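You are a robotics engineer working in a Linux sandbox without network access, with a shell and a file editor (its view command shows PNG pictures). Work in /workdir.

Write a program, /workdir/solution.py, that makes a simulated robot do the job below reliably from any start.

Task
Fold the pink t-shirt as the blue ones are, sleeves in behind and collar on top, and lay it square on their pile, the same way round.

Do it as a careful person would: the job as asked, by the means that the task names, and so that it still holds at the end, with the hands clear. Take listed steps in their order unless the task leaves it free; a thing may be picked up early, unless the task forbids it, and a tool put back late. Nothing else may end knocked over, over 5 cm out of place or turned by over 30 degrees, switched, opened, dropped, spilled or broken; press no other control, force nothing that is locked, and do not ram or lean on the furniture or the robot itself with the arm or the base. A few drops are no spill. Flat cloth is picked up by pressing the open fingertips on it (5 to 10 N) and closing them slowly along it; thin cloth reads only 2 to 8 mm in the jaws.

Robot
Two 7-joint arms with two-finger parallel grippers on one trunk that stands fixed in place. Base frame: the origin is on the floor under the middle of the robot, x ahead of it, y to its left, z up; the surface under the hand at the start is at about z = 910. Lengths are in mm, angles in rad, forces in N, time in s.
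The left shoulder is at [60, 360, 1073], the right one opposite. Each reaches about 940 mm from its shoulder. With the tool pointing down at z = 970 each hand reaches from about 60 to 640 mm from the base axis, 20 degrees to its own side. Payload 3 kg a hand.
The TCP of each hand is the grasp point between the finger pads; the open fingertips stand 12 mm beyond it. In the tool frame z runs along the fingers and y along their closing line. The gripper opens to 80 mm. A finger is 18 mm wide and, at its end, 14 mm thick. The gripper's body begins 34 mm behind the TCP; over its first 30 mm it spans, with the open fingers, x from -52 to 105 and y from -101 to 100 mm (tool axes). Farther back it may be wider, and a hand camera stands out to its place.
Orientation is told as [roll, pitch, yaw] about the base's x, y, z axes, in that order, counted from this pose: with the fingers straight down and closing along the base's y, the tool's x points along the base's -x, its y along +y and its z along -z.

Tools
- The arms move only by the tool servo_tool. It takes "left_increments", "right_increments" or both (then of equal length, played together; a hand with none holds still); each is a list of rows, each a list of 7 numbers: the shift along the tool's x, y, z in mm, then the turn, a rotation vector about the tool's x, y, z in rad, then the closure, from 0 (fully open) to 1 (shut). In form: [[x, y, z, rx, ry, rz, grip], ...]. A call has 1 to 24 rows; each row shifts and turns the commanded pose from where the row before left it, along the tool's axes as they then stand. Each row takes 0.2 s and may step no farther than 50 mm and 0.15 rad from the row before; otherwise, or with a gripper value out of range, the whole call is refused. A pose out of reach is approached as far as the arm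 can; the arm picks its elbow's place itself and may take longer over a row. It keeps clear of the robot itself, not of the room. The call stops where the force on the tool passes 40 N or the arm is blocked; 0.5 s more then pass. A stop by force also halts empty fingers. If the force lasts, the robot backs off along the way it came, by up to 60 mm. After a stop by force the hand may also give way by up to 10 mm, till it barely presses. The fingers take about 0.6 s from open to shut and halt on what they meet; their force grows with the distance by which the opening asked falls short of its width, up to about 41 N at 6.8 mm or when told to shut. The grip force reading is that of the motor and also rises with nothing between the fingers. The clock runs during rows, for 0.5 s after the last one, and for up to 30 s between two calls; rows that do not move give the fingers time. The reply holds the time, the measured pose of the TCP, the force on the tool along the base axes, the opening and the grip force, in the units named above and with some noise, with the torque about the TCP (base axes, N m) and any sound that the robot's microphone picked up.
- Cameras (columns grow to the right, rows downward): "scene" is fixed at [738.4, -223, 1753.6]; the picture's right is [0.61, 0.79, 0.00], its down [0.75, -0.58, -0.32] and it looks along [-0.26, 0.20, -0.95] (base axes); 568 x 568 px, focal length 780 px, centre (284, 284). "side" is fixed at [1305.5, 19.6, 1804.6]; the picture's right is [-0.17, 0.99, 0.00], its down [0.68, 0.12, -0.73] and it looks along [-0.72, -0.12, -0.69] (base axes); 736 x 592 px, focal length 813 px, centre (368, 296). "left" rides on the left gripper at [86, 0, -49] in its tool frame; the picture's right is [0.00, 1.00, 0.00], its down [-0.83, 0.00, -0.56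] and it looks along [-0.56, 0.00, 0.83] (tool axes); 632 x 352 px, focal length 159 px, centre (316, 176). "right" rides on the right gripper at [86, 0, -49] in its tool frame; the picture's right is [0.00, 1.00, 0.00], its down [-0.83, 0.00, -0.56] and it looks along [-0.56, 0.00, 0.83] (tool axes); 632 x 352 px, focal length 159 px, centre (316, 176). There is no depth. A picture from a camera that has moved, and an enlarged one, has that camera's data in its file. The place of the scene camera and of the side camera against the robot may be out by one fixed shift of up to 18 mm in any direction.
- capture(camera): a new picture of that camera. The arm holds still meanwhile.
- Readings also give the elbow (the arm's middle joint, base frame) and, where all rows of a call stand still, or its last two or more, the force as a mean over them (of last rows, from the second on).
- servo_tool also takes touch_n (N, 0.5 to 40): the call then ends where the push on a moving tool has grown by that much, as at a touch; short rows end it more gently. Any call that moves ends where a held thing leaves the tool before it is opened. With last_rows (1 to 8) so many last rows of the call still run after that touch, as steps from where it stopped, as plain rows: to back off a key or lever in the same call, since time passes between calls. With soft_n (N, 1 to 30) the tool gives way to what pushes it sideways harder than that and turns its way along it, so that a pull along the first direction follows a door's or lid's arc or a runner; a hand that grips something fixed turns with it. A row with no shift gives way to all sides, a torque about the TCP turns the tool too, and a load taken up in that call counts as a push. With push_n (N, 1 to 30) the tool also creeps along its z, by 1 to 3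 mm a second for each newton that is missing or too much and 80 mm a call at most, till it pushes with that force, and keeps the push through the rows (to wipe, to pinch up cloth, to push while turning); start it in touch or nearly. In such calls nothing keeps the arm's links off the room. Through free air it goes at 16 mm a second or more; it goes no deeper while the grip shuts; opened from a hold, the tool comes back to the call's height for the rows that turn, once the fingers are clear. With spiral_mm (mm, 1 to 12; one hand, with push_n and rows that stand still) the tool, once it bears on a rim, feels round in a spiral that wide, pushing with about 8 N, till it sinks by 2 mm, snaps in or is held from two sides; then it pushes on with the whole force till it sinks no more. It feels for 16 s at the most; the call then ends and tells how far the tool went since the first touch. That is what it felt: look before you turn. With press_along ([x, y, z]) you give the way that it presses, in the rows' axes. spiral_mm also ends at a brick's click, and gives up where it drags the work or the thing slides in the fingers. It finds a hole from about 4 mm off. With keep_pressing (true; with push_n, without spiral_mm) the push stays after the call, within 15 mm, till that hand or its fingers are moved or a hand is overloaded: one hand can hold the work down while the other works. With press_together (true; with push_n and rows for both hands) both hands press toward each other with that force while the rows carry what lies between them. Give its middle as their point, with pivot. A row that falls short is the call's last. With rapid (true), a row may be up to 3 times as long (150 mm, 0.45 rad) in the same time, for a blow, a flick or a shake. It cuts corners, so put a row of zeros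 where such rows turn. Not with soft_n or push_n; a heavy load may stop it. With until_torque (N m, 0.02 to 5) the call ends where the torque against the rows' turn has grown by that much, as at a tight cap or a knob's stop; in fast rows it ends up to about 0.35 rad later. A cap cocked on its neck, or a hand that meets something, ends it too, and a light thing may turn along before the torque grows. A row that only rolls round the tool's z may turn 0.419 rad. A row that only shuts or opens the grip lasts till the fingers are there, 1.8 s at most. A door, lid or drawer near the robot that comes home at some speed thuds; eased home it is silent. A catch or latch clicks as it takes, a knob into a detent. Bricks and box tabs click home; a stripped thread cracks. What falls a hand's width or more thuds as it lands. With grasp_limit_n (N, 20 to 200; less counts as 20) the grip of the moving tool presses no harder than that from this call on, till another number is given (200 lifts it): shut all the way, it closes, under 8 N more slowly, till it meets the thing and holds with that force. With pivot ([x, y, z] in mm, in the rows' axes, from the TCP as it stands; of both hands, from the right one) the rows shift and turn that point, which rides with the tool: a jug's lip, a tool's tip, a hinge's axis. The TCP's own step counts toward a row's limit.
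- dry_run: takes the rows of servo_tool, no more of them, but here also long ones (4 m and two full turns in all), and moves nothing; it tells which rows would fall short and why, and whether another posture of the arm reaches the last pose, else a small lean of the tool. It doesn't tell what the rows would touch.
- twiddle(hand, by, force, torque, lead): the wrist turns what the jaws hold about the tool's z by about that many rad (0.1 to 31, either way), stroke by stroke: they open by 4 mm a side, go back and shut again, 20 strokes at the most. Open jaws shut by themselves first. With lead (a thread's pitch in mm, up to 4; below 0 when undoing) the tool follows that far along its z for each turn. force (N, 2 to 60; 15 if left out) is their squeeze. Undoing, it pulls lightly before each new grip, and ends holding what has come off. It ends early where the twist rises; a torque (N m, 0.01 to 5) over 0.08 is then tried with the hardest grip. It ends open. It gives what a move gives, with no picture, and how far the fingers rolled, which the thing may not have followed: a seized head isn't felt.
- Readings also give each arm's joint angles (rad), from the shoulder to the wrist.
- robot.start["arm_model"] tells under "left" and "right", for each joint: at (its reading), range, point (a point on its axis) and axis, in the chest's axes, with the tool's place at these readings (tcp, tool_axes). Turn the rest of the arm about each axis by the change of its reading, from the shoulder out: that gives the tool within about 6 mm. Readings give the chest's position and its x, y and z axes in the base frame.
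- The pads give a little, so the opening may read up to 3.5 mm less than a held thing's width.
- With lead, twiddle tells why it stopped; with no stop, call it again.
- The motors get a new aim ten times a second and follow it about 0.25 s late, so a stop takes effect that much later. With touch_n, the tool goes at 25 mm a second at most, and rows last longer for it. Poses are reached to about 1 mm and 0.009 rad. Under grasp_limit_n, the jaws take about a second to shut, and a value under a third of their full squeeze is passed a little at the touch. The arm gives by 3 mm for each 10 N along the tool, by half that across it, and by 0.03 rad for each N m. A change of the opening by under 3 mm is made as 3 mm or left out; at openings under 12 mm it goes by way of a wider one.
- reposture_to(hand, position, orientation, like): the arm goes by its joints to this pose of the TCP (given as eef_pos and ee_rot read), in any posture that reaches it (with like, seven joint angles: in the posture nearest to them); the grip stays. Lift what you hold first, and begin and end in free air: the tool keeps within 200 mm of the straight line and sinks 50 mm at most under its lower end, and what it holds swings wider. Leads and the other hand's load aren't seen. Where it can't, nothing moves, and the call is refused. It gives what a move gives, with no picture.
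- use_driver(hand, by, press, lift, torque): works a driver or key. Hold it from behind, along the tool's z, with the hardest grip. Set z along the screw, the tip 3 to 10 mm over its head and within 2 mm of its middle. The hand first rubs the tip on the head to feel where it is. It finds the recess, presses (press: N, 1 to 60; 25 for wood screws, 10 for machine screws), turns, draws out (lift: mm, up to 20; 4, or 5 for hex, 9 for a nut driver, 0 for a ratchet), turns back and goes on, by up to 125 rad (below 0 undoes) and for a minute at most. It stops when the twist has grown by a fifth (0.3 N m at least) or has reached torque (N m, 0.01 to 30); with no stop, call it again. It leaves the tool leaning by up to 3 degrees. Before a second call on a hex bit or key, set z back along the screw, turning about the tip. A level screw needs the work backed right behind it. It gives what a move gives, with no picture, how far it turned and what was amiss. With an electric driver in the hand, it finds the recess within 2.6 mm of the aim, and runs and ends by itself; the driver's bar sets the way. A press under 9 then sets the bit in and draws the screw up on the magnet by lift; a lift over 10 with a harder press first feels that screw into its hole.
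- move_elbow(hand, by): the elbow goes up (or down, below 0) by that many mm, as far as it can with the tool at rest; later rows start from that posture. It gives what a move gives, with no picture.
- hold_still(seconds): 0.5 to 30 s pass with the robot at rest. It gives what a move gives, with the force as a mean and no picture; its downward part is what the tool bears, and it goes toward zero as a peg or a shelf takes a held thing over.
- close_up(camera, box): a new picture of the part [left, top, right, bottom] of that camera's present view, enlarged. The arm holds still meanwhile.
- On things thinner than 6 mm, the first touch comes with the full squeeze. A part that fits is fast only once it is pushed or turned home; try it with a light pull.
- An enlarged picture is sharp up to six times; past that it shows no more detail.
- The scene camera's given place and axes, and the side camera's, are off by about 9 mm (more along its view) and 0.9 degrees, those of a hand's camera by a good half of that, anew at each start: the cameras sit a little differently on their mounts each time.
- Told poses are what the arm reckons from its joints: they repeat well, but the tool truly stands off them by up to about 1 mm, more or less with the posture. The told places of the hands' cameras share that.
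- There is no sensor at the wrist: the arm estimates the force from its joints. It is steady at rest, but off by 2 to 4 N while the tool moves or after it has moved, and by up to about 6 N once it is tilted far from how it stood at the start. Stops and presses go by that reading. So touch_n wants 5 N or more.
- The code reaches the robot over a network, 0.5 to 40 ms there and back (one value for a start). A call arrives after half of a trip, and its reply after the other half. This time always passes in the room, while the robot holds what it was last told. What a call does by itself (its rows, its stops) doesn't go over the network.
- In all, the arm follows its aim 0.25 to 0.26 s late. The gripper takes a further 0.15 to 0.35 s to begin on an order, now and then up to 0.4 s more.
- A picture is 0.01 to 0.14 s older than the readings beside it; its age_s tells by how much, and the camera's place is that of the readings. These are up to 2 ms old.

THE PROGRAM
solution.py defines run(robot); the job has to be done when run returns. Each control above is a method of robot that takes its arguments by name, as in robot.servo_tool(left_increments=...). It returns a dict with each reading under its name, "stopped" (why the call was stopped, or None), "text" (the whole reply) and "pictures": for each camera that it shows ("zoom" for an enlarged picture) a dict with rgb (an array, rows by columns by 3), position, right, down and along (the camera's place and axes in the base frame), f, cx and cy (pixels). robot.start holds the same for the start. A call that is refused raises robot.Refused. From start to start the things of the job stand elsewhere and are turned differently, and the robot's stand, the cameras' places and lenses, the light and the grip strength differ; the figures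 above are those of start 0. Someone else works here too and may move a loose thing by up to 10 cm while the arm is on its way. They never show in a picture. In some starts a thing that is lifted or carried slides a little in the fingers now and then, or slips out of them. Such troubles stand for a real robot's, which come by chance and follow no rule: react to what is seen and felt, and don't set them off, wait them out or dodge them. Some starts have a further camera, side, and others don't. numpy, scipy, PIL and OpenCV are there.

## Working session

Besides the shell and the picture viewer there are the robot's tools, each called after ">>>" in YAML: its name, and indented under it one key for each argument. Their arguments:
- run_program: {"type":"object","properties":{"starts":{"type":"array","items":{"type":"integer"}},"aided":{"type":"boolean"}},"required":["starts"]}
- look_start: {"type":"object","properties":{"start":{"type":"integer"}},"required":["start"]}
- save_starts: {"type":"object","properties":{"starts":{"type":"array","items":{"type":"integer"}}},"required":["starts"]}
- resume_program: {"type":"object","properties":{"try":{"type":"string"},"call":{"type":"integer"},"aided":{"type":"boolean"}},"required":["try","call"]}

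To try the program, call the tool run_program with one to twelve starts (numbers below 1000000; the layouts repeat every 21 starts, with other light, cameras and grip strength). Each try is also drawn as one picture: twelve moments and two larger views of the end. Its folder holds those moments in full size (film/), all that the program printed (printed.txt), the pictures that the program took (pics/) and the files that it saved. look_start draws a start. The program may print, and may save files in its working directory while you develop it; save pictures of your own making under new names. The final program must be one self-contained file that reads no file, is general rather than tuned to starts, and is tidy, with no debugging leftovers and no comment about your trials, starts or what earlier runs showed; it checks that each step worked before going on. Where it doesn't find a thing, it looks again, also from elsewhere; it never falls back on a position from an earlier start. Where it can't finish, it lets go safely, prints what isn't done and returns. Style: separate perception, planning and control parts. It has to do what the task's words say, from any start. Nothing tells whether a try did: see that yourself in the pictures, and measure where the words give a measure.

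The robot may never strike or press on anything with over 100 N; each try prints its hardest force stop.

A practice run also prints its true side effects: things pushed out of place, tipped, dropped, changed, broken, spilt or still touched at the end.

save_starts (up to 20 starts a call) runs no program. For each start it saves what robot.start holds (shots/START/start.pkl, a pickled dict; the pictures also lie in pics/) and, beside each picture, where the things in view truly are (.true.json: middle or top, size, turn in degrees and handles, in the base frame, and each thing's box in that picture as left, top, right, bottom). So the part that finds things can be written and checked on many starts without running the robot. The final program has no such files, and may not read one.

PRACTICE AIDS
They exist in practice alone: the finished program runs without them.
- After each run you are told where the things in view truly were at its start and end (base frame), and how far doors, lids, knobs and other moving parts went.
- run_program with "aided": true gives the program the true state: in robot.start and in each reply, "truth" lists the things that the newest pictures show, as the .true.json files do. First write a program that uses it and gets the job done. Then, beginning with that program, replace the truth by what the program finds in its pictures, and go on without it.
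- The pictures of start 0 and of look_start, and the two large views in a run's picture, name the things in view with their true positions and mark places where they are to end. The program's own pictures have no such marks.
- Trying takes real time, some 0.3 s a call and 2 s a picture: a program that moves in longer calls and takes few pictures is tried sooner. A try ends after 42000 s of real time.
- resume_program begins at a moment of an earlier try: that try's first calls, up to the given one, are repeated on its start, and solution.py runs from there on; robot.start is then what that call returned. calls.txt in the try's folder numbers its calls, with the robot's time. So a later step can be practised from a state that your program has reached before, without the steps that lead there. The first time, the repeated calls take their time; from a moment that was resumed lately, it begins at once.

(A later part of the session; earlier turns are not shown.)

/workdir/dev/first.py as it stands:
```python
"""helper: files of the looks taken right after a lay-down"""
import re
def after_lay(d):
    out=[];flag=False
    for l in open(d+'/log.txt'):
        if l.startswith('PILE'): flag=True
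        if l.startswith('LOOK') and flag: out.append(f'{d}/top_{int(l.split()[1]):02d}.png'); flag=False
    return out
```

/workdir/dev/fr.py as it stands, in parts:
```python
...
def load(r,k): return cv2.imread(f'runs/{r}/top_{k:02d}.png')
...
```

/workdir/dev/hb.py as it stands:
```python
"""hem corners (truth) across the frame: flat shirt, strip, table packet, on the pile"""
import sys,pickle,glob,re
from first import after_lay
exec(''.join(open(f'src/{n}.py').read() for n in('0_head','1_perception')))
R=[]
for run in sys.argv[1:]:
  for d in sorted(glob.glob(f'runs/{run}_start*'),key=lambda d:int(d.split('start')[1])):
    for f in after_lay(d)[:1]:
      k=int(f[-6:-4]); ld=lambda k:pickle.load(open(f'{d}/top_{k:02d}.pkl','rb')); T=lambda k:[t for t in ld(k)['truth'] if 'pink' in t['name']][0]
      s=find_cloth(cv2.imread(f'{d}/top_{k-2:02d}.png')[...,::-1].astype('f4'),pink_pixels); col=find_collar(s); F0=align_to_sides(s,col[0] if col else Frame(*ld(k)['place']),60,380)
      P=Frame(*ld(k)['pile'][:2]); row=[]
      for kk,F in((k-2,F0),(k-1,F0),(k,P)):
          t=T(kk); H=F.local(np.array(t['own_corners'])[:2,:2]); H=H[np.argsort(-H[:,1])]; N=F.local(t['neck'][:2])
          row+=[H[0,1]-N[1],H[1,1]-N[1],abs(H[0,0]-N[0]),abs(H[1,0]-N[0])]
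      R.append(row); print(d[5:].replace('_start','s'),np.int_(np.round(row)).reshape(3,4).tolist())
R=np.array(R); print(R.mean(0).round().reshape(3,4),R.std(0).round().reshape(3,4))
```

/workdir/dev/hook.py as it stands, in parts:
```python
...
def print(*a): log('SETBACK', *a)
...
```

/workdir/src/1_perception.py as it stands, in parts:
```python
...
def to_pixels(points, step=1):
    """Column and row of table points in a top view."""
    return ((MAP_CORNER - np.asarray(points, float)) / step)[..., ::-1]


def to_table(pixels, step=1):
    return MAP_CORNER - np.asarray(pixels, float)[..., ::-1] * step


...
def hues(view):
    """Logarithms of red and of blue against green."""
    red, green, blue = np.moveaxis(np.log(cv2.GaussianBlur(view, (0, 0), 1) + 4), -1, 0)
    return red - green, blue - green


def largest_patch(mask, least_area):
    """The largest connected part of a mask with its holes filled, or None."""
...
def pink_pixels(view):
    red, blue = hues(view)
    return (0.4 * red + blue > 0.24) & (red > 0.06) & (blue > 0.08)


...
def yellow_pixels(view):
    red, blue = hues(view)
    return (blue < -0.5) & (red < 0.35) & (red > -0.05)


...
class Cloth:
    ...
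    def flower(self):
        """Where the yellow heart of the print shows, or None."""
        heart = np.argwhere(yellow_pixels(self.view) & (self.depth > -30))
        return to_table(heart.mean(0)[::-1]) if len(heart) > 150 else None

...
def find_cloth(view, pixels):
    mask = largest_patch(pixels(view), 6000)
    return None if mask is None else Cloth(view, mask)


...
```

```bash
cd /workdir && grep -n "T1\|T2\|T5\|T3\|T4" runs/016_start0/solution.py | head -30; sed -n '/def put_on_pile/,/def check/p' runs/016_start0/solution.py | head -120; cat dev/mont.py; cat dev/fr.py
```

```text
847:TUNE = dict(shoulder=135, body=370, hem_half=84, sleeve_half=88, carry='T2', roll=0.1, bite=42, anchored=1, push=7, hem_at=30, gap=70, sweep=40)
1082:        by_collar = TUNE["carry"] == "T1"
1141:        if TUNE["carry"] == "T2":
1204:    V = [dict(carry='T2', roll=0.1),
1205:         dict(carry='T2', roll=0.0, body=385),
1206:         dict(carry='T1', roll=0.15, bite=48, hem_at=10),
1207:         dict(carry='T2', roll=0.15, bite=36, body=355),
1208:         dict(carry='T1', roll=0.25, bite=55, hem_at=10),
1209:         dict(carry='T2', roll=0.1, bite=50, gap=76),
1210:         dict(carry='T1', roll=0.15, bite=55, hem_at=10, anchored=0, push=10),
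1211:         dict(carry='T2', roll=0.1, hem_half=76, sweep=25),
1212:         dict(carry='T5', roll=0.0, bite=40, gap=76),
1213:         dict(carry='T2', roll=0.05, anchored=0, hem_half=78, body=385),
1214:         dict(carry='T1', roll=0.2, bite=42, hem_at=0),
1215:         dict(carry='T1', roll=0.12, bite=62, hem_at=15, push=12)]
    def put_on_pile(self, cloth, frame):
        by_collar = TUNE["carry"] == "T1"
        end = int(not by_collar)
        ends = frame.local(cloth.outline)[:, 0]
        pinches, anchor = self.pinch_end(cloth, frame, end, TUNE["bite"], TUNE["gap"], TUNE["roll"], TUNE["anchored"], TUNE["push"])
        snap(self)
        other = ends.min() if end else ends.max()
        hang, way = abs(other - anchor), np.sign(other - anchor)
        carry = Carry(pinches, frame)
        self.arms.carry(carry.through((anchor + way * 25, self.table + 90)), step=25)
        snap(self)
        self.arms.carry(carry.through((anchor + way * 0.7 * hang, self.table + hang + 10), (anchor + way * 0.8 * hang, self.pile_top + hang + 60)), step=25)
        snap(self)
        carry, z = Carry(pinches, self.pile.frame), self.pile_top
        way = 1 if by_collar else -1
        first = -way * (np.ptp(ends) / 2 + 12)
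        self.arms.carry(carry.through((first, z + hang + 60)), step=25)
        self.arms.robot.hold_still(seconds=1.0)
        snap(self)
        turns = np.linspace(0, np.pi / 2, 7)
        self.arms.carry(carry.through(*[(first + way * (hang + 6) * np.sin(t), z + 36 + (hang - 15) * np.cos(t)) for t in turns]), step=25)
        snap(self)
        self.arms.release(HANDS, way * TUNE["sweep"] * self.pile.frame.axes[0])

    def fold_onto_pile(self, cloth, frame):
        hem = end_offsets(cloth, frame, [-40, 0, 40])[1].mean()
        pinches, anchor = self.pinch_end(cloth, frame, 0, TUNE["bite"], TUNE["gap"], TUNE["roll"], TUNE["anchored"], TUNE["push"])
        snap(self)
        hang, z = hem - anchor, self.pile_top + FINGERTIP
        self.arms.carry(Carry(pinches, frame).through((anchor + 25, self.table + 90), (anchor + 130, self.table + 300), (anchor + 160, z + hang + 30)), step=25)
        carry = Carry(pinches, self.pile.frame)
        neck = self.pile.length / 2 - NECK_TIP
        touch = neck - TUNE["hem_at"]
        self.arms.carry(carry.through((touch + 20, z + hang + 25)), step=25)
        self.arms.robot.hold_still(seconds=1.0)
        snap(self)
        half = (hem - TUNE["hem_at"]) / 2
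        self.arms.carry(carry.through((touch - 10, z + hang - 8), (touch - 60, z + hang - 45)), step=15)
        snap(self)
        self.arms.carry(carry.through((touch - half - 10, z + hang - half + 15)), step=25)
        snap(self)
        start, last = np.array([touch - half - 10, z + hang - half + 15]), np.array([neck - anchor - 8, z + 30])
        self.arms.carry(carry.through(start + (last - start) * [0.35, 0.15], start + (last - start) * [0.75, 0.55], last), step=20)
        snap(self)
        self.arms.release(HANDS, TUNE["sweep"] * self.pile.frame.axes[0])

    def run(self):
        self.survey_room()
        cloth, frame = self.spread()
        for step in (self.fold_body, self.fold_sleeve):
            for side in HANDS:
                for _ in range(2):
                    try:
                        step(cloth, frame, side)
                        break
                    except Setback as reason:
                        log("SETBACK", reason)
                        self.let_go()
                        cloth = self.look_at_shirt()
            cloth = self.look_at_shirt()
        if TUNE["carry"] == "T2":
            self.fold_onto_pile(cloth, frame)
        else:
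            self.fold_in_half(cloth, frame)
            cloth = self.look_at_shirt(self.table + 12)
            self.put_on_pile(cloth, frame)
        self.shirt_at = self.pile.frame.origin
        self.look_at_shirt(self.pile_top + 12)
        snap(self)


def run(robot):
    try:
        Job(robot).run()
    except (GiveUp, Setback) as reason:
        print("Not done:", reason)


# ---- development hook (not part of the final program)
import pickle as _pk, time as _tm, sys as _sy, traceback as _tb
_LOG = open('log.txt', 'w'); _T0 = _tm.time(); _S = dict(n=0, k=0, truth=None)
def log(*a): print(*a, file=_LOG, flush=True)
class _Spy:
    def __init__(s, r): s._r = r; s.start = r.start; s.Refused = r.Refused; _S['truth'] = r.start.get('truth')
    def __getattr__(s, name):
        f = getattr(s._r, name)
        def call(**kw):
            rep = f(**kw); _S['n'] += 1
            if rep.get('truth'): _S['truth'] = rep['truth']
            if name not in ('capture', 'close_up'):
                fr = _sy._getframe(1); names = []
                while fr: names.append(fr.f_code.co_name); fr = fr.f_back
                tag = '/'.join([x for x in names if x not in ('follow', 'move', 'run', '_run', 'wrapped', '<module>', 'main')][:2][::-1])
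                extra = [l for l in rep['text'].split('\n') if not l.startswith(('t:', 'left_', 'right_', 'chest', 'left joints', 'right joints'))]
                log(f"{_S['n']}[{tag}] t={rep['t']:.1f} w={_tm.time()-_T0:.0f} {rep['stopped'] or ''}", *[f"|{h[0]} {np.int_(np.round(rep[h+'_eef_pos'])).tolist()} F{np.int_(np.round(rep[h+'_wrist_force'])).tolist()} {rep[h+'_width']}" for h in HANDS], extra or '')
            return rep
        return call
def _wrap(cls, name, after):
    f = getattr(cls, name)
    def wrapped(self, *a, **k):
        r = f(self, *a, **k); after(self, r, a); return r
    setattr(cls, name, wrapped)
def _seen(job, cloth, a):
    _S['k'] += 1; k = _S['k']
    cv2.imwrite(f'top_{k:02d}.png', np.clip(cloth.view[..., ::-1], 0, 255).astype('u1'))
    _pk.dump(dict(truth=_S['truth'], pile=(job.pile.frame.origin, job.pile.frame.heading, job.pile.length, job.pile.width), place=(job.place.origin, job.place.heading), call=_S['n'], table=job.table, top=job.pile_top, mounts=job.arms.mounts), open(f'top_{k:02d}.pkl', 'wb'))
    fit = ShirtFit(cloth)
    t = [t for t in _S['truth'] or [] if 'pink' in t['name']]
    log(f'LOOK {k} call {_S["n"]} area {cloth.area:.0f} collar {bool(find_collar(cloth))} hem {bool(find_hem(cloth))} flat {bool(fit.collar_is_flat and fit.body_is_flat and fit.sleeve_reach > 188)}', {n: int(v) for n, v in fit.misses.items()}, fit.sleeve_reach, *[(x['lies_open'], x['top_z']) for x in t])
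def snap(job):
    _S['s'] = _S.get('s', 0) + 1
    for cam in ('left', 'right', 'side' if 'side' in job.arms.robot.start['pictures'] else 'scene'):
        cv2.imwrite(f"snap{_S['s']}_{cam[0]}.png", job.arms.robot.capture(camera=cam)['pictures'][cam]['rgb'][..., ::-1])
_wrap(Job, 'look_at_shirt', _seen)
_wrap(Job, 'survey_room', lambda j, r, a: log('ROOM', j.table, j.pile_top, j.pile, 'edge', j.room.edge, 'place', j.place))
_real_run = run
def run(robot):
    if 'variant' in globals(): variant(robot)
    try: _real_run(_Spy(robot))
    except Exception: log(_tb.format_exc()); raise
import sys, glob, os
from PIL import Image, ImageDraw
def mont(files, out, cols=3, w=620):
    ims=[]
    for f in files:
        im=Image.open(f).convert('RGB'); s=w/im.width
        im=im.resize((w,int(im.height*s)),Image.LANCZOS); ImageDraw.Draw(im).text((3,3),'/'.join(f.split('/')[-1:]),fill=(255,255,0)); ims.append(im)
    rows=[ims[i:i+cols] for i in range(0,len(ims),cols)]
    H=sum(max(i.height for i in r) for r in rows)
    M=Image.new('RGB',(w*min(cols,len(ims)),H)); y=0
    for r in rows:
        for k,im in enumerate(r): M.paste(im,(k*w,y))
        y+=max(i.height for i in r)
    M.save(out)
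if __name__=='__main__':
    mont(sys.argv[4:], sys.argv[1], int(sys.argv[2]), int(sys.argv[3]))
"""fr.py COLS SCALE run:flatK:k,k,k ... views in the frame of the flat shirt of view flatK"""
import sys,pickle,re
exec(''.join(open(f'src/{n}.py').read() for n in('0_head','1_perception')))
import os; HW=int(os.environ.get("HW",260))
def load(r,k): return cv2.imread(f'runs/{r}/top_{k:02d}.png')
def frame_of(r,k):
    c=find_cloth(load(r,k)[...,::-1].astype('f4'),pink_pixels); return ShirtFit(c).frame
def flat_index(r): return [int(l.split()[1]) for l in open(f'runs/{r}/log.txt') if l.startswith('LOOK') and 'flat True' in l][0]
if __name__=='__main__':
    cols,sc=int(sys.argv[1]),float(sys.argv[2]); o=[]
    for a in sys.argv[3:]:
        r,ks=a.split(':'); r=r.replace('s','_start'); k0=flat_index(r); F=frame_of(r,k0)
        pts=[(int(l.split('[')[0]),np.array(eval(m)[:2],float),l.split('[')[1].split(']')[0]) for l in open(f'runs/{r}/log.txt') if re.match(r'\d+\[.*(pinch|carry)',l) for m,w in re.findall(r'\|[lr] (\[[^]]*\]) F\[[^]]*\] ([\d.]+)',l) if float(w)<25]
        for d in map(int,ks.split(',')):
            k=k0+d; U,V=np.meshgrid(np.arange(HW,-HW,-sc),np.arange(460,-50,-sc)); im=load(r,k)
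            if im is None: o.append(np.zeros(U.shape+(3,),'u1')); continue
            P=to_pixels(F.world(np.dstack([V,U]))).astype('f4'); w=cv2.remap(cv2.GaussianBlur(im,(0,0),.4*sc),P[...,0],P[...,1],1); px=lambda v,u:(int((HW-u)/sc),int((460-v)/sc))
            for u in(-93,93): cv2.line(w,px(460,u),px(-50,u),(0,200,0),1)
            for v in(0,223,417): cv2.line(w,px(v,HW),px(v,HW-30),(0,200,0),1); cv2.line(w,px(v,-HW),px(v,30-HW),(0,200,0),1)
            c1=pickle.load(open(f'runs/{r}/top_{k:02d}.pkl','rb'))['call']; c0=pickle.load(open(f'runs/{r}/top_{k-1:02d}.pkl','rb'))['call']
            for n,p,tag in pts:
                if c0<n<c1 and d>0: cv2.circle(w,px(*F.local(p)),3,(0,255,255) if 'pinch' in tag else (255,255,0),-1)
            cv2.putText(w,f'{a.split(":")[0]}+{d}',(2,12),0,.45,(0,255,255)); o.append(w)
    o+=[o[0]*0]*(-len(o)%cols); cv2.imwrite('tmp/a.png',np.vstack([np.hstack(o[k:k+cols]) for k in range(0,len(o),cols)]))
```

```bash
cd /workdir && python3 - <<'E'
import glob,cv2,numpy as np,pickle
exec(''.join(open(f'src/{n}.py').read() for n in('0_head','1_perception')))
o=[]
for s in (0,1,2,3,4,5,6,8,9,10,11,18):
    fs=sorted(glob.glob(f'runs/016_start{s}/top_*.png'))
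    for f in fs[-2:]:
        im=cv2.imread(f); c=find_cloth(im[...,::-1].astype('f4'),pink_pixels)
        if c is None: o.append(np.zeros((240,240,3),'u1')); continue
        x,y=to_pixels(c.centre).astype(int); w=cv2.getRectSubPix(im,(480,480),(float(x),float(y))); w=cv2.resize(w,(240,240),interpolation=cv2.INTER_AREA)
        cv2.putText(w,f's{s} '+f[-6:-4],(2,12),0,.45,(0,255,255)); o.append(w)
cv2.imwrite('tmp/a.png',np.vstack([np.hstack(o[k:k+6]) for k in range(0,24,6)]))
E
```

```text
(no output)
```

View /workdir/tmp/a.png

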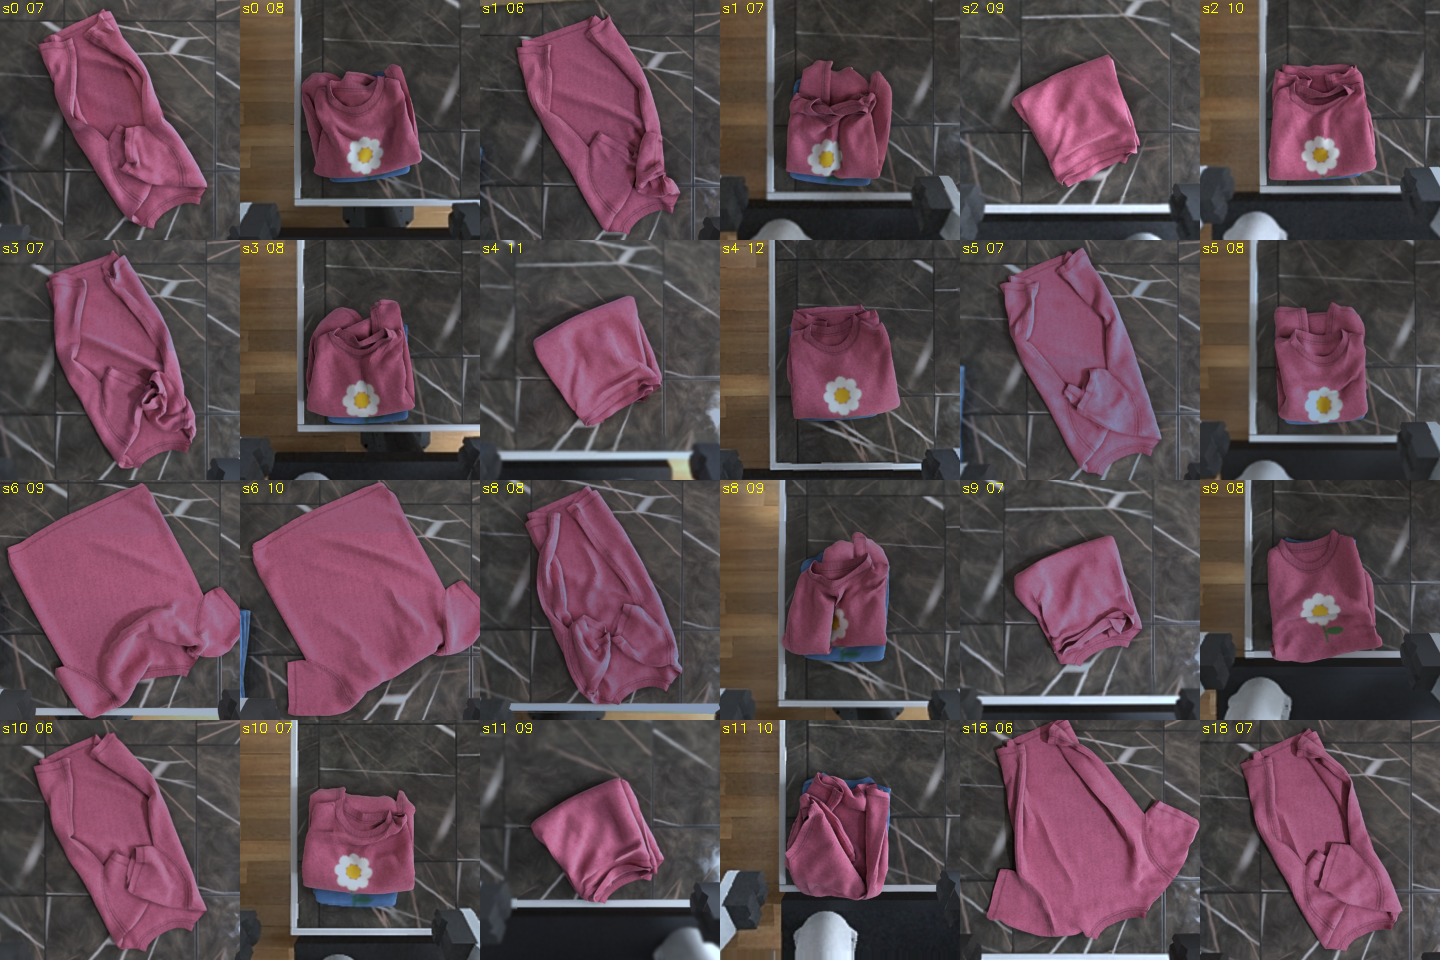

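```bash
cd /workdir && python3 dev/hb.py 018 019 020 021; python3 dev/fin.py 018 019 020 021 | cut -c1-170
```

```text
018s1 [[10, -31, 380, 393], [28, -23, 3, 4], [65, -49, 21, 38]]
018s4 [[53, -5, 385, 379], [25, -31, 23, 6], [44, -54, 50, 49]]
018s7 [[38, -48, 402, 395], [33, -45, 5, 4], [50, -72, 13, 36]]
018s8 [[28, -73, 390, 377], [41, -49, 3, 21], [84, -67, 46, 39]]
018s12 [[48, -11, 386, 381], [50, -21, 6, 7], [48, -39, 51, 64]]
018s13 [[26, -39, 384, 400], [41, -41, 10, 5], [41, -59, 48, 36]]
018s14 [[22, -39, 388, 379], [29, -37, 4, 11], [44, -89, 39, 77]]
018s15 [[-1, -18, 391, 365], [6, -18, 4, 15], [9, -91, 33, 73]]
018s16 [[44, 9, 394, 381], [6, -6, 15, 34], [32, -69, 36, 53]]
018s17 [[30, -8, 400, 387], [32, -20, 11, 4], [56, -34, 14, 32]]
018s18 [[13, -27, 394, 403], [15, -43, 9, 6], [55, -48, 37, 43]]
018s19 [[35, -18, 403, 377], [36, -24, 3, 23], [52, -48, 40, 68]]
019s21 [[15, -35, 390, 390], [18, -39, 6, 11], [48, -53, 31, 38]]
019s23 [[37, -17, 410, 387], [25, -42, 6, 11], [37, -66, 26, 52]]
019s24 [[33, -37, 404, 382], [32, -45, 0, 12], [23, -78, 48, 74]]
019s26 [[23, -48, 396, 406], [17, -61, 12, 6], [42, -80, 57, 77]]
019s27 [[29, -25, 396, 392], [24, -44, 0, 9], [65, -59, 45, 63]]
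019s30 [[42, -8, 407, 396], [37, -26, 10, 22], [43, -39, 58, 55]]
019s31 [[15, -32, 411, 391], [22, -30, 12, 2], [36, -30, 17, 35]]
019s36 [[31, -56, 396, 389], [41, -45, 12, 5], [50, -58, 35, 37]]
019s37 [[36, -13, 408, 379], [22, -18, 1, 7], [42, -36, 25, 49]]
020s22 [[27, -48, 385, 388], [32, -43, 5, 11], [52, -50, 37, 74]]
020s25 [[34, -49, 388, 389], [36, -48, 2, 14], [53, -85, 45, 78]]
020s33 [[49, -14, 398, 368], [17, -10, 13, 26], [22, -38, 13, 46]]
020s38 [[26, -47, 377, 404], [23, -44, 0, 3], [31, -87, 26, 45]]
020s39 [[97, -49, 416, 354], [87, -61, 22, 41], [59, -61, 18, 83]]
020s40 [[16, -14, 382, 403], [19, -21, 12, 2], [66, -22, 46, 49]]
020s42 [[20, -10, 397, 376], [31, -18, 1, 3], [59, -36, 26, 47]]
020s44 [[37, -25, 406, 389], [40, -42, 12, 8], [33, -73, 23, 57]]
020s51 [[22, -27, 386, 381], [31, -33, 6, 8], [31, -91, 45, 76]]
020s55 [[20, -61, 390, 402], [26, -58, 0, 10], [70, -56, 39, 62]]
021s45 [[14, -19, 399, 383], [23, -23, 5, 8], [27, -62, 56, 65]]
021s47 [[48, -72, 400, 385], [53, -75, 5, 4], [91, -100, 36, 66]]
021s48 [[22, 0, 382, 373], [47, -23, 1, 9], [31, -128, 53, 83]]
021s49 [[17, -27, 393, 383], [4, -68, 3, 8], [43, -84, 36, 85]]
021s52 [[13, -14, 407, 381], [27, -15, 8, 17], [17, -81, 38, 63]]
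021s53 [[26, -27, 405, 393], [36, -42, 7, 2], [52, -74, 38, 40]]
021s57 [[39, -18, 403, 386], [45, -19, 9, 1], [65, -30, 42, 45]]
021s58 [[34, -20, 393, 371], [39, -32, 2, 25], [60, -72, 41, 79]]
021s63 [[25, -29, 386, 387], [21, -40, 12, 5], [36, -53, 53, 53]]
[[ 30. -29. 395. 386.]
 [ 30. -36.   7.  11.]
 [ 47. -62.  37.  57.]] [[16. 19. 10. 11.]
 [15. 16.  6.  9.]
 [17. 22. 12. 16.]]
018s1 235x194 off [-3  5] 5deg pile [-2  0] out 5 fill 0.93 fl [-150   -1] cr 0.001 988.0 []
018s4 231x186 off [-3  5] 3deg pile [ 0 -1] out 5 fill 0.95 fl [-142    4] cr 0.011 997.0 []
018s7 226x190 off [2 7] -0deg pile [-6 -3] out 5 fill 0.94 fl [-143    3] cr 0.018 989.0 []
018s8 235x197 off [-5  2] 2deg pile [-5 -1] out 9 fill 0.95 fl [-141   -3] cr 0.011 996.0 []
018s12 233x185 off [ 7 -2] 1deg pile [-3  0] out 6 fill 0.95 fl [-132   -2] cr 0.000 996.0 []
018s13 229x191 off [-2 10] 2deg pile [-3 -2] out 8 fill 0.95 fl [-140    1] cr 0.001 990.0 []
018s14 240x202 off [1 7] 4deg pile [-7 -2] out 3 fill 0.92 fl [-137    6] cr 0.002 990.0 []
018s15 234x204 off [ 3 -2] 4deg pile [-4  1] out 6 fill 0.92 fl [-136   23] cr 0.005 994.0 ['its collar i']
018s16 240x195 off [-1 11] 4deg pile [-1 -2] out 11 fill 0.87 fl [-151   14] cr 0.026 991.0 ['it is crease']
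018s16 238x191 off [5 3] -1deg pile [-5 -2] out 6 fill 0.95 fl [-141    0] cr 0.003 991.0 []
018s17 222x187 off [-8  7] 4deg pile [-4 -2] out 3 fill 0.95 fl [-139   -6] cr 0.004 993.0 []
018s18 227x192 off [-1  0] 1deg pile [-4  1] out 3 fill 0.93 fl [-146    2] cr 0.004 989.0 []
018s19 232x188 off [ 3 -5] -0deg pile [-5  1] out 3 fill 0.95 fl [-137    6] cr 0.000 994.0 []
019s21 229x185 off [-1 -8] -1deg pile [-2  0] out 6 fill 0.94 fl [-142    0] cr 0.002 994.0 []
019s23 244x186 off [-3  9] 6deg pile [-5  0] out 2 fill 0.91 fl [-153    3] cr 0.003 991.0 []
019s24 243x196 off [-3  2] 1deg pile [-3 -1] out 7 fill 0.92 fl [-141   13] cr 0.002 989.0 []
019s26 239x188 off [7 0] -3deg pile [-7 -1] out 7 fill 0.95 fl [-143    0] cr 0.002 990.0 []
019s27 243x188 off [-6  4] 2deg pile [ 2 -1] out 4 fill 0.93 fl [-145    0] cr 0.003 988.0 []
019s30 243x180 off [-1 12] 6deg pile [-7  0] out 4 fill 0.93 fl [-154    2] cr 0.002 991.0 []
019s31 227x180 off [-4 -4] -4deg pile [-2  0] out 6 fill 0.95 fl [-153   -2] cr 0.003 990.0 []
019s36 231x196 off [2 7] 2deg pile [-5  0] out 6 fill 0.93 fl [-144   -1] cr 0.003 988.0 []
019s37 227x184 off [-2  0] -3deg pile [-5  0] out 4 fill 0.94 fl [-146    8] cr 0.008 993.0 []
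020s22 248x196 off [-1 -3] 1deg pile [-7 -2] out 5 fill 0.90 fl [-147   -1] cr 0.046 995.0 ['it is crease']
020s25 241x187 off [-5  1] 5deg pile [-1  0] out 5 fill 0.92 fl [-139   10] cr 0.001 990.0 []
020s33 231x184 off [-18   8] -3deg pile [ 1 -1] out 9 fill 0.93 fl [-147    2] cr 0.007 992.0 []
020s38 238x201 off [-12   0] -3deg pile [ 0 -2] out 9 fill 0.92 fl [-148    7] cr 0.007 987.0 []
020s39 247x203 off [-8 -1] 2deg pile [-4  1] out 7 fill 0.87 fl [-148    5] cr 0.001 988.0 []
020s40 242x184 off [8 2] 1deg pile [-4 -1] out 5 fill 0.94 fl [-155   -4] cr 0.000 990.0 []
020s42 228x176 off [0 3] -2deg pile [-2 -4] out 8 fill 0.97 fl [-151   -7] cr 0.001 995.0 []
020s44 228x188 off [8 2] -2deg pile [-8 -1] out 3 fill 0.95 fl [-145    3] cr 0.003 990.0 []
020s51 245x188 off [1 3] -0deg pile [-5  0] out 13 fill 0.92 fl [-156    9] cr 0.010 993.0 []
020s55 226x194 off [ 5 -1] -0deg pile [-5 -1] out 4 fill 0.95 fl [-135    0] cr 0.000 991.0 []
021s45 238x185 off [2 2] -1deg pile [-5 -1] out 3 fill 0.94 fl [-141    1] cr 0.000 991.0 []
021s47 248x208 off [ 3 -1] 6deg pile [-9  0] out 8 fill 0.88 fl [-148    7] cr 0.025 996.0 ['it is crease']
021s48 241x192 off [-3 -3] 1deg pile [-2 -1] out 18 fill 0.95 fl [-143    9] cr 0.024 991.0 ['it is not sq', 'a part stick']
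021s49 238x188 off [ 6 -1] -3deg pile [-8  0] out 3 fill 0.94 fl [-143   12] cr 0.002 995.0 []
021s52 233x190 off [-3  0] 0deg pile [-1 -1] out 9 fill 0.92 fl [-145    8] cr 0.006 1000.0 []
021s53 232x196 off [ 7 -3] -0deg pile [-12  -1] out 6 fill 0.93 fl [-157    2] cr 0.016 989.0 []
021s57 235x197 off [ 6 -4] 1deg pile [-9  0] out 3 fill 0.94 fl [-144   -3] cr 0.006 990.0 []
021s58 232x195 off [9 3] 3deg pile [-8 -2] out 5 fill 0.91 fl [-123    3] cr 0.003 992.0 ['its collar i']
021s63 235x190 off [-2  5] -2deg pile [-5 -3] out 3 fill 0.95 fl [-137    4] cr 0.004 991.0 []
```

```bash
cd /workdir && cat dev/st.py; python3 dev/st.py 021 >/dev/null
```

```text
"""st.py RUN..: the strip before the first half fold, with its pinches"""
import sys,pickle,glob,re
exec(''.join(open(f'src/{n}.py').read() for n in('0_head','1_perception')))
o=[];sc=2.2
for run in sys.argv[1:]:
  for d in sorted(glob.glob(f'runs/{run}_start*'),key=lambda d:int(d.split('start')[1])):
    L=open(d+'/log.txt').read().split('\n'); i=next((i for i,l in enumerate(L) if 'fold_in_half/carry' in l),None)
    if i is None: continue
    k=int([l for l in L[:i] if l.startswith('LOOK')][-1].split()[1]); pin=L[i-1]
    get=lambda l:[(np.array(eval(m),float),float(w)) for m,w in re.findall(r'\|[lr] (\[[^]]*\]) F\[[^]]*\] ([\d.]+)',l)]
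    pts,end=get(pin),get(L[i]); q=pickle.load(open(f'{d}/top_{k:02d}.pkl','rb'))
    im=cv2.imread(f'{d}/top_{k:02d}.png'); s=find_cloth(im[...,::-1].astype('f4'),pink_pixels); col=find_collar(s); F=align_to_sides(s,col[0] if col else Frame(*q['place']),60,380)
    a,b=[F.local(p[0][:2]) for p in pts]; rims=end_offsets(s,F,np.array([a[1],b[1]])*.85)[1]
    print(d[5:].replace('_start','s'),k,'pinch',a.round(),b.round(),'rims',rims,'w',pts[0][1],pts[1][1],'z',pts[0][0][2],pts[1][0][2],'end w',end[0][1],end[1][1])
    U,V=np.meshgrid(np.arange(125,-125,-sc),np.arange(460,-30,-sc)); M=to_pixels(F.world(np.dstack([V,U]))).astype('f4'); w=cv2.remap(cv2.GaussianBlur(im,(0,0),.7),M[...,0],M[...,1],1)
    for v in(a,b): cv2.circle(w,(int((125-v[1])/sc),int((460-v[0])/sc)),2,(0,255,255),-1)
    cv2.putText(w,d[5:].replace('_start','s'),(2,10),0,.4,(0,255,255)); o.append(w)
cols=12; o+=[o[0]*0]*(-len(o)%cols); cv2.imwrite('tmp/a.png',np.vstack([np.hstack(o[k:k+cols]) for k in range(0,len(o),cols)]))
```

View /workdir/tmp/a.png

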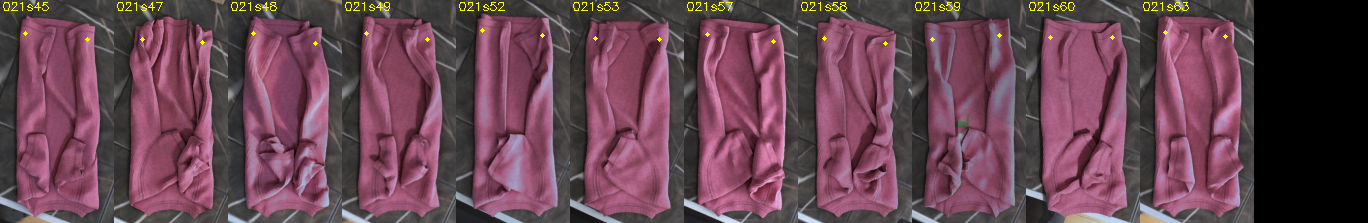

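```bash
cd /workdir && for s in 59 56 60; do echo == $s; grep -E "^(LOOK|STEP|SETBACK|RESULT|VARIANT)" runs/021_start$s/log.txt | cut -c1-150 | awk '{printf "%s; ", ($1=="LOOK"? "L"$2" a"$6" c"substr($8,1,1)" h"substr($10,1,1)" f"substr($12,1,1) : $0)}'; echo; done; cat dev/seq.py; python3 dev/seq.py 900 7 210 runs/021_start59/top_*.png
```

```text
== 59
VARIANT 17 {'over': 1}; L1 a23907 cF hF fF; STEP pull; L2 a29875 cF hF fF; STEP pull; L3 a35786 cF hF fF; STEP hang; L4 a42202 cF hF fF; STEP side; L5 a118942 cF hT fF; STEP hem; L6 a130310 cT hF fF; STEP shoulders; L7 a138244 cT hT fT; STEP crosswise; L8 a107135 cF hF fF; STEP hem; L9 a125902 cT hT fF; STEP shoulders; L10 a130940 cT hT fF; STEP hem; L11 a138403 cT hT fT; L12 a111217 cT hF fF; L13 a81812 cT hF fF; L14 a79686 cT hF fF; L15 a78450 cT hF fF; SETBACK Not done: wall cap.; 
== 56
VARIANT 14 {'over': 1}; L1 a29623 cF hF fF; STEP pull; L2 a59166 cT hF fF; STEP shoulders; L3 a57087 cT hF fF; STEP shoulders; L4 a131402 cT hT fF; STEP hem; L5 a134931 cT hT fT; STEP crosswise; L6 a104549 cF hT fF; STEP hem; L7 a123111 cT hF fF; STEP crosswise; L8 a97123 cT hF fF; STEP shoulders; L9 a130813 cT hT fF; STEP crosswise; L10 a104888 cT hT fF; STEP hem; L11 a119455 cF hF fF; STEP side; L12 a108679 cF hT fF; STEP hem; L13 a123648 cF hF fF; STEP side; L14 a113826 cF hT fF; STEP hem; SETBACK Not done: wall cap.; 
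== 60
VARIANT 18 {'over': 1}; L1 a29866 cF hF fF; STEP pull; L2 a59772 cT hF fF; STEP shoulders; L3 a61611 cT hF fF; STEP shoulders; L4 a119664 cF hT fF; STEP hem; L5 a144915 cT hT fT; STEP crosswise; L6 a99157 cF hT fF; STEP hem; L7 a132735 cT hF fF; STEP crosswise; L8 a102456 cT hF fF; STEP shoulders; L9 a137208 cT hT fT; STEP crosswise; L10 a102425 cF hF fF; STEP hem; L11 a128480 cT hF fF; STEP shoulders; L12 a141826 cT hT fT; L13 a119605 cT hT fF; L14 a77086 cT hF fF; L15 a39916 cF hF fF; SETBACK Not done: wall cap.; 
"""seq.py W COLS SIZE files...  (crops of top views around the pink cloth, heading-up optional)"""
import sys,cv2,numpy as np,pickle,glob
def crop(f,size):
    im=cv2.imread(f); a=im.astype(int); m=((a[...,2]-a[...,1]>35)&(a[...,0]>a[...,1]+5)).astype('u1')
    n,l,st,c=cv2.connectedComponentsWithStats(m); k=1+np.argmax(st[1:,4]) if n>1 else 0
    cx,cy=st[k,0]+st[k,2]//2,st[k,1]+st[k,3]//2
    try:
        for t in pickle.load(open(f[:-4]+'.pkl','rb'))['truth'] or []:
            if 'pink' in t['name']:
                for nm,q in zip(['H','H','S','S','N'],t['own_corners']+[t['neck']]):
                    u=(int(600-q[1]),int(1150-q[0])); cv2.circle(im,u,3,(0,255,0),-1); cv2.putText(im,nm,u,0,.6,(0,255,255))
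    except FileNotFoundError: pass
    return cv2.getRectSubPix(im,(size,size),(float(cx),float(cy)))
if __name__=='__main__':
    w,cols,size=map(int,sys.argv[1:4]); ims=[]
    for f in sys.argv[4:]:
        im=cv2.resize(crop(f,size),(w,w),interpolation=cv2.INTER_AREA) if f!='-' else np.zeros((w,w,3),'u1')
        cv2.putText(im,f.replace('runs/','').replace('top_','').replace('start','s')[:-4],(2,12),0,.42,(0,255,255),1); ims.append(im)
    ims+=[ims[0]*0]*(-len(ims)%cols)
    cv2.imwrite('tmp/a.png',np.vstack([np.hstack(ims[k:k+cols]) for k in range(0,len(ims),cols)]))
```

View /workdir/tmp/a.png

```text
read_image /workdir/tmp/a.png failed: ret.returncode=1, ret.stderr=b'convert: the picture is 6300x2700 pixels; each side may be at most 4096\n'
```

```bash
cd /workdir && python3 dev/seq.py 190 8 700 runs/021_start59/top_0[7-9].png runs/021_start59/top_1[0-4].png runs/021_start56/top_0[5-9].png runs/021_start56/top_1[0-2].png runs/021_start60/top_0[5-9].png runs/021_start60/top_1[0-2].png
```

```text
(no output)
```

View /workdir/tmp/a.png

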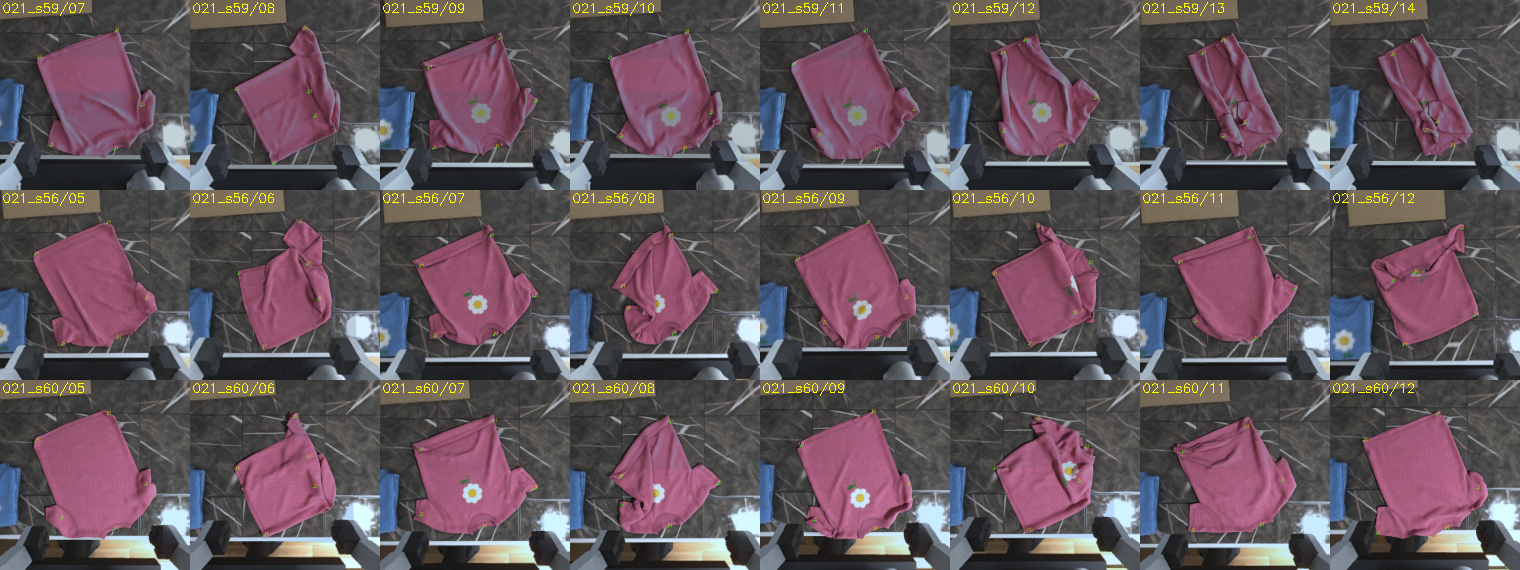

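```bash
cd /workdir && cat > dev/t7.py <<'E'
"""print detector check over all saved top views"""
import glob,pickle,sys
from multiprocessing import Pool
exec(''.join(open(f'src/{n}.py').read() for n in('0_head','1_perception')))
def one(f):
    v=cv2.imread(f)[...,::-1].astype('f4'); c=find_cloth(v,pink_pixels)
    if c is None: return None
    own=pink_pixels(v); level=v[...,:2].min(2); base=np.median(level[own&(c.mask>0)])
    red,blue=hues(v)
    pale=(level>1.7*base)&~own&(c.depth>3)
    p=largest_patch(pale,20); a=0 if p is None else int(p.sum())
    h=int((yellow_pixels(v)&(c.depth>-30)).sum())
    d=None
    if p is not None and c.flower() is not None: d=(to_table(np.argwhere(p).mean(0)[::-1])-c.flower()).round().tolist()
    return f,h,a,d
if __name__=='__main__':
    fs=[f for r in('018','019','020','021') for f in sorted(glob.glob(f'runs/{r}_*/top_*.png'))]
    R=[r for r in Pool(8).map(one,fs) if r]; pickle.dump(R,open('tmp/t7.pkl','wb')); print(len(R))
E
nproc; time python3 dev/t7.py; python3 - <<'E'
import pickle,numpy as np
R=pickle.load(open('/workdir/tmp/t7.pkl','rb'))
print('heart<=150 & patch>100:',[(f[5:].replace('_start','s').replace('/top_','/')[:-4],h,a) for f,h,a,d in R if h<=150 and a>100])
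print('heart>150 & patch<2500:',[(f[5:].replace('_start','s').replace('/top_','/')[:-4],h,a) for f,h,a,d in R if h>150 and a<2500])
D=np.array([d for f,h,a,d in R if h>400 and a>3000 and d]); print(len(D),D.mean(0),D.std(0),np.abs(D).max(0))
print(np.percentile([a for f,h,a,d in R if h>400],[0,5,25,50,100]))
E
```

```text
2
849
heart<=150 & patch>100: [('018s1/02', 0, 589), ('018s13/01', 0, 106), ('018s13/02', 0, 900), ('018s14/01', 0, 120), ('018s15/02', 0, 139), ('018s16/14', 0, 651), ('018s16/15', 5, 685), ('018s16/16', 0, 1053), ('018s16/17', 0, 996), ('018s16/18', 0, 982), ('018s16/19', 0, 1207), ('018s17/02', 0, 382), ('018s18/02', 40, 740), ('018s4/03', 0, 191), ('018s7/02', 0, 241), ('018s7/03', 0, 128), ('018s7/06', 0, 189), ('018s7/07', 0, 282), ('018s7/18', 0, 297), ('018s7/20', 2, 149), ('018s7/21', 6, 122), ('018s7/22', 0, 138), ('018s8/01', 0, 184), ('018s8/02', 0, 168), ('019s21/01', 0, 170), ('019s21/02', 0, 181), ('019s21/07', 0, 101), ('019s21/19', 0, 125), ('019s21/21', 0, 826), ('019s23/14', 119, 1809), ('019s24/17', 0, 620), ('019s26/02', 0, 269), ('019s27/02', 0, 180), ('019s28/14', 21, 107), ('019s30/10', 0, 3301), ('019s30/13', 0, 4023), ('019s31/01', 0, 120), ('019s31/04', 0, 177), ('019s31/06', 0, 115), ('019s31/07', 0, 169), ('019s31/10', 0, 128), ('019s31/13', 0, 177), ('019s32/02', 0, 849), ('019s36/02', 123, 1230), ('019s36/03', 0, 118), ('019s37/02', 0, 191), ('019s37/12', 0, 3256), ('019s37/13', 0, 1528), ('020s22/01', 0, 458), ('020s22/02', 0, 675), ('020s22/03', 0, 190), ('020s22/05', 0, 526), ('020s22/06', 0, 490), ('020s22/07', 0, 327), ('020s22/08', 0, 207), ('020s22/11', 84, 280), ('020s22/12', 0, 194), ('020s22/13', 0, 244), ('020s22/14', 0, 607), ('020s22/17', 114, 2609), ('020s22/22', 0, 3974), ('020s29/02', 101, 1522), ('020s29/03',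 0, 489), ('020s33/02', 0, 888), ('020s33/03', 0, 307), ('020s38/02', 0, 377), ('020s42/15', 0, 479), ('020s42/16', 0, 104), ('020s42/19', 70, 446), ('021s45/02', 0, 308), ('021s45/14', 0, 689), ('021s47/12', 0, 1367), ('021s48/01', 0, 167), ('021s48/02', 0, 228), ('021s48/06', 0, 390), ('021s48/10', 0, 1583), ('021s48/14', 0, 116), ('021s49/02', 0, 188), ('021s49/12', 0, 1379), ('021s52/02', 0, 148), ('021s52/17', 4, 1023), ('021s53/21', 0, 819), ('021s56/02', 0, 727), ('021s56/10', 0, 847), ('021s56/14', 76, 713), ('021s57/02', 0, 279), ('021s59/03', 0, 109), ('021s59/09', 97, 3892), ('021s59/12', 54, 3958), ('021s59/13', 0, 1440), ('021s59/14', 0, 810), ('021s59/15', 0, 703), ('021s63/02', 0, 531), ('021s63/11', 0, 577)]
heart>150 & patch<2500: [('018s13/14', 224, 38), ('018s13/15', 335, 0), ('018s13/16', 382, 0), ('018s13/17', 237, 257), ('018s13/18', 261, 0), ('018s13/19', 257, 0), ('018s13/20', 267, 0), ('018s15/17', 563, 2280), ('018s15/27', 260, 0), ('018s15/28', 364, 0), ('018s15/29', 343, 0), ('018s7/16', 450, 81), ('019s21/15', 521, 0), ('019s23/15', 320, 0), ('019s24/15', 467, 2370), ('019s27/10', 608, 2418), ('019s27/11', 604, 2447), ('019s27/12', 585, 1702), ('019s27/13', 589, 1731), ('019s27/14', 604, 1908), ('019s27/15', 518, 0), ('019s27/16', 447, 0), ('019s27/17', 218, 0), ('019s27/19', 264, 0), ('019s28/13', 185, 846), ('019s30/11', 325, 0), ('019s31/02', 343, 2422), ('019s37/10', 244, 0), ('020s22/09', 566, 2365), ('020s22/18', 293, 2051), ('020s22/19', 318, 2035), ('020s25/12', 287, 0), ('020s29/11', 154, 2293), ('020s29/13', 156, 0), ('020s39/19', 273, 864), ('020s40/04', 273, 1306), ('020s42/18', 188, 243), ('020s51/12', 347, 0), ('021s48/11', 413, 0), ('021s49/14', 352, 1030), ('021s52/12', 641, 0), ('021s52/13', 596, 0), ('021s52/16', 332, 1637),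 ('021s53/04', 310, 2419), ('021s53/13', 534, 2123), ('021s53/14', 531, 2162), ('021s53/15', 535, 2149), ('021s53/16', 535, 2105), ('021s53/17', 533, 2119), ('021s53/18', 189, 234), ('021s53/19', 681, 0), ('021s53/20', 561, 0), ('021s56/08', 219, 1727), ('021s57/15', 322, 1708), ('021s57/16', 475, 0), ('021s58/11', 489, 0), ('021s60/08', 424, 2151), ('021s60/10', 549, 2092)]
132 [0.42424242 0.31818182] [1.6148985  1.28108726] [6. 4.]
[   0.    0. 3456. 3748. 5132.]
real	1m24.677s
user	2m31.577s
sys	0m14.599s
```

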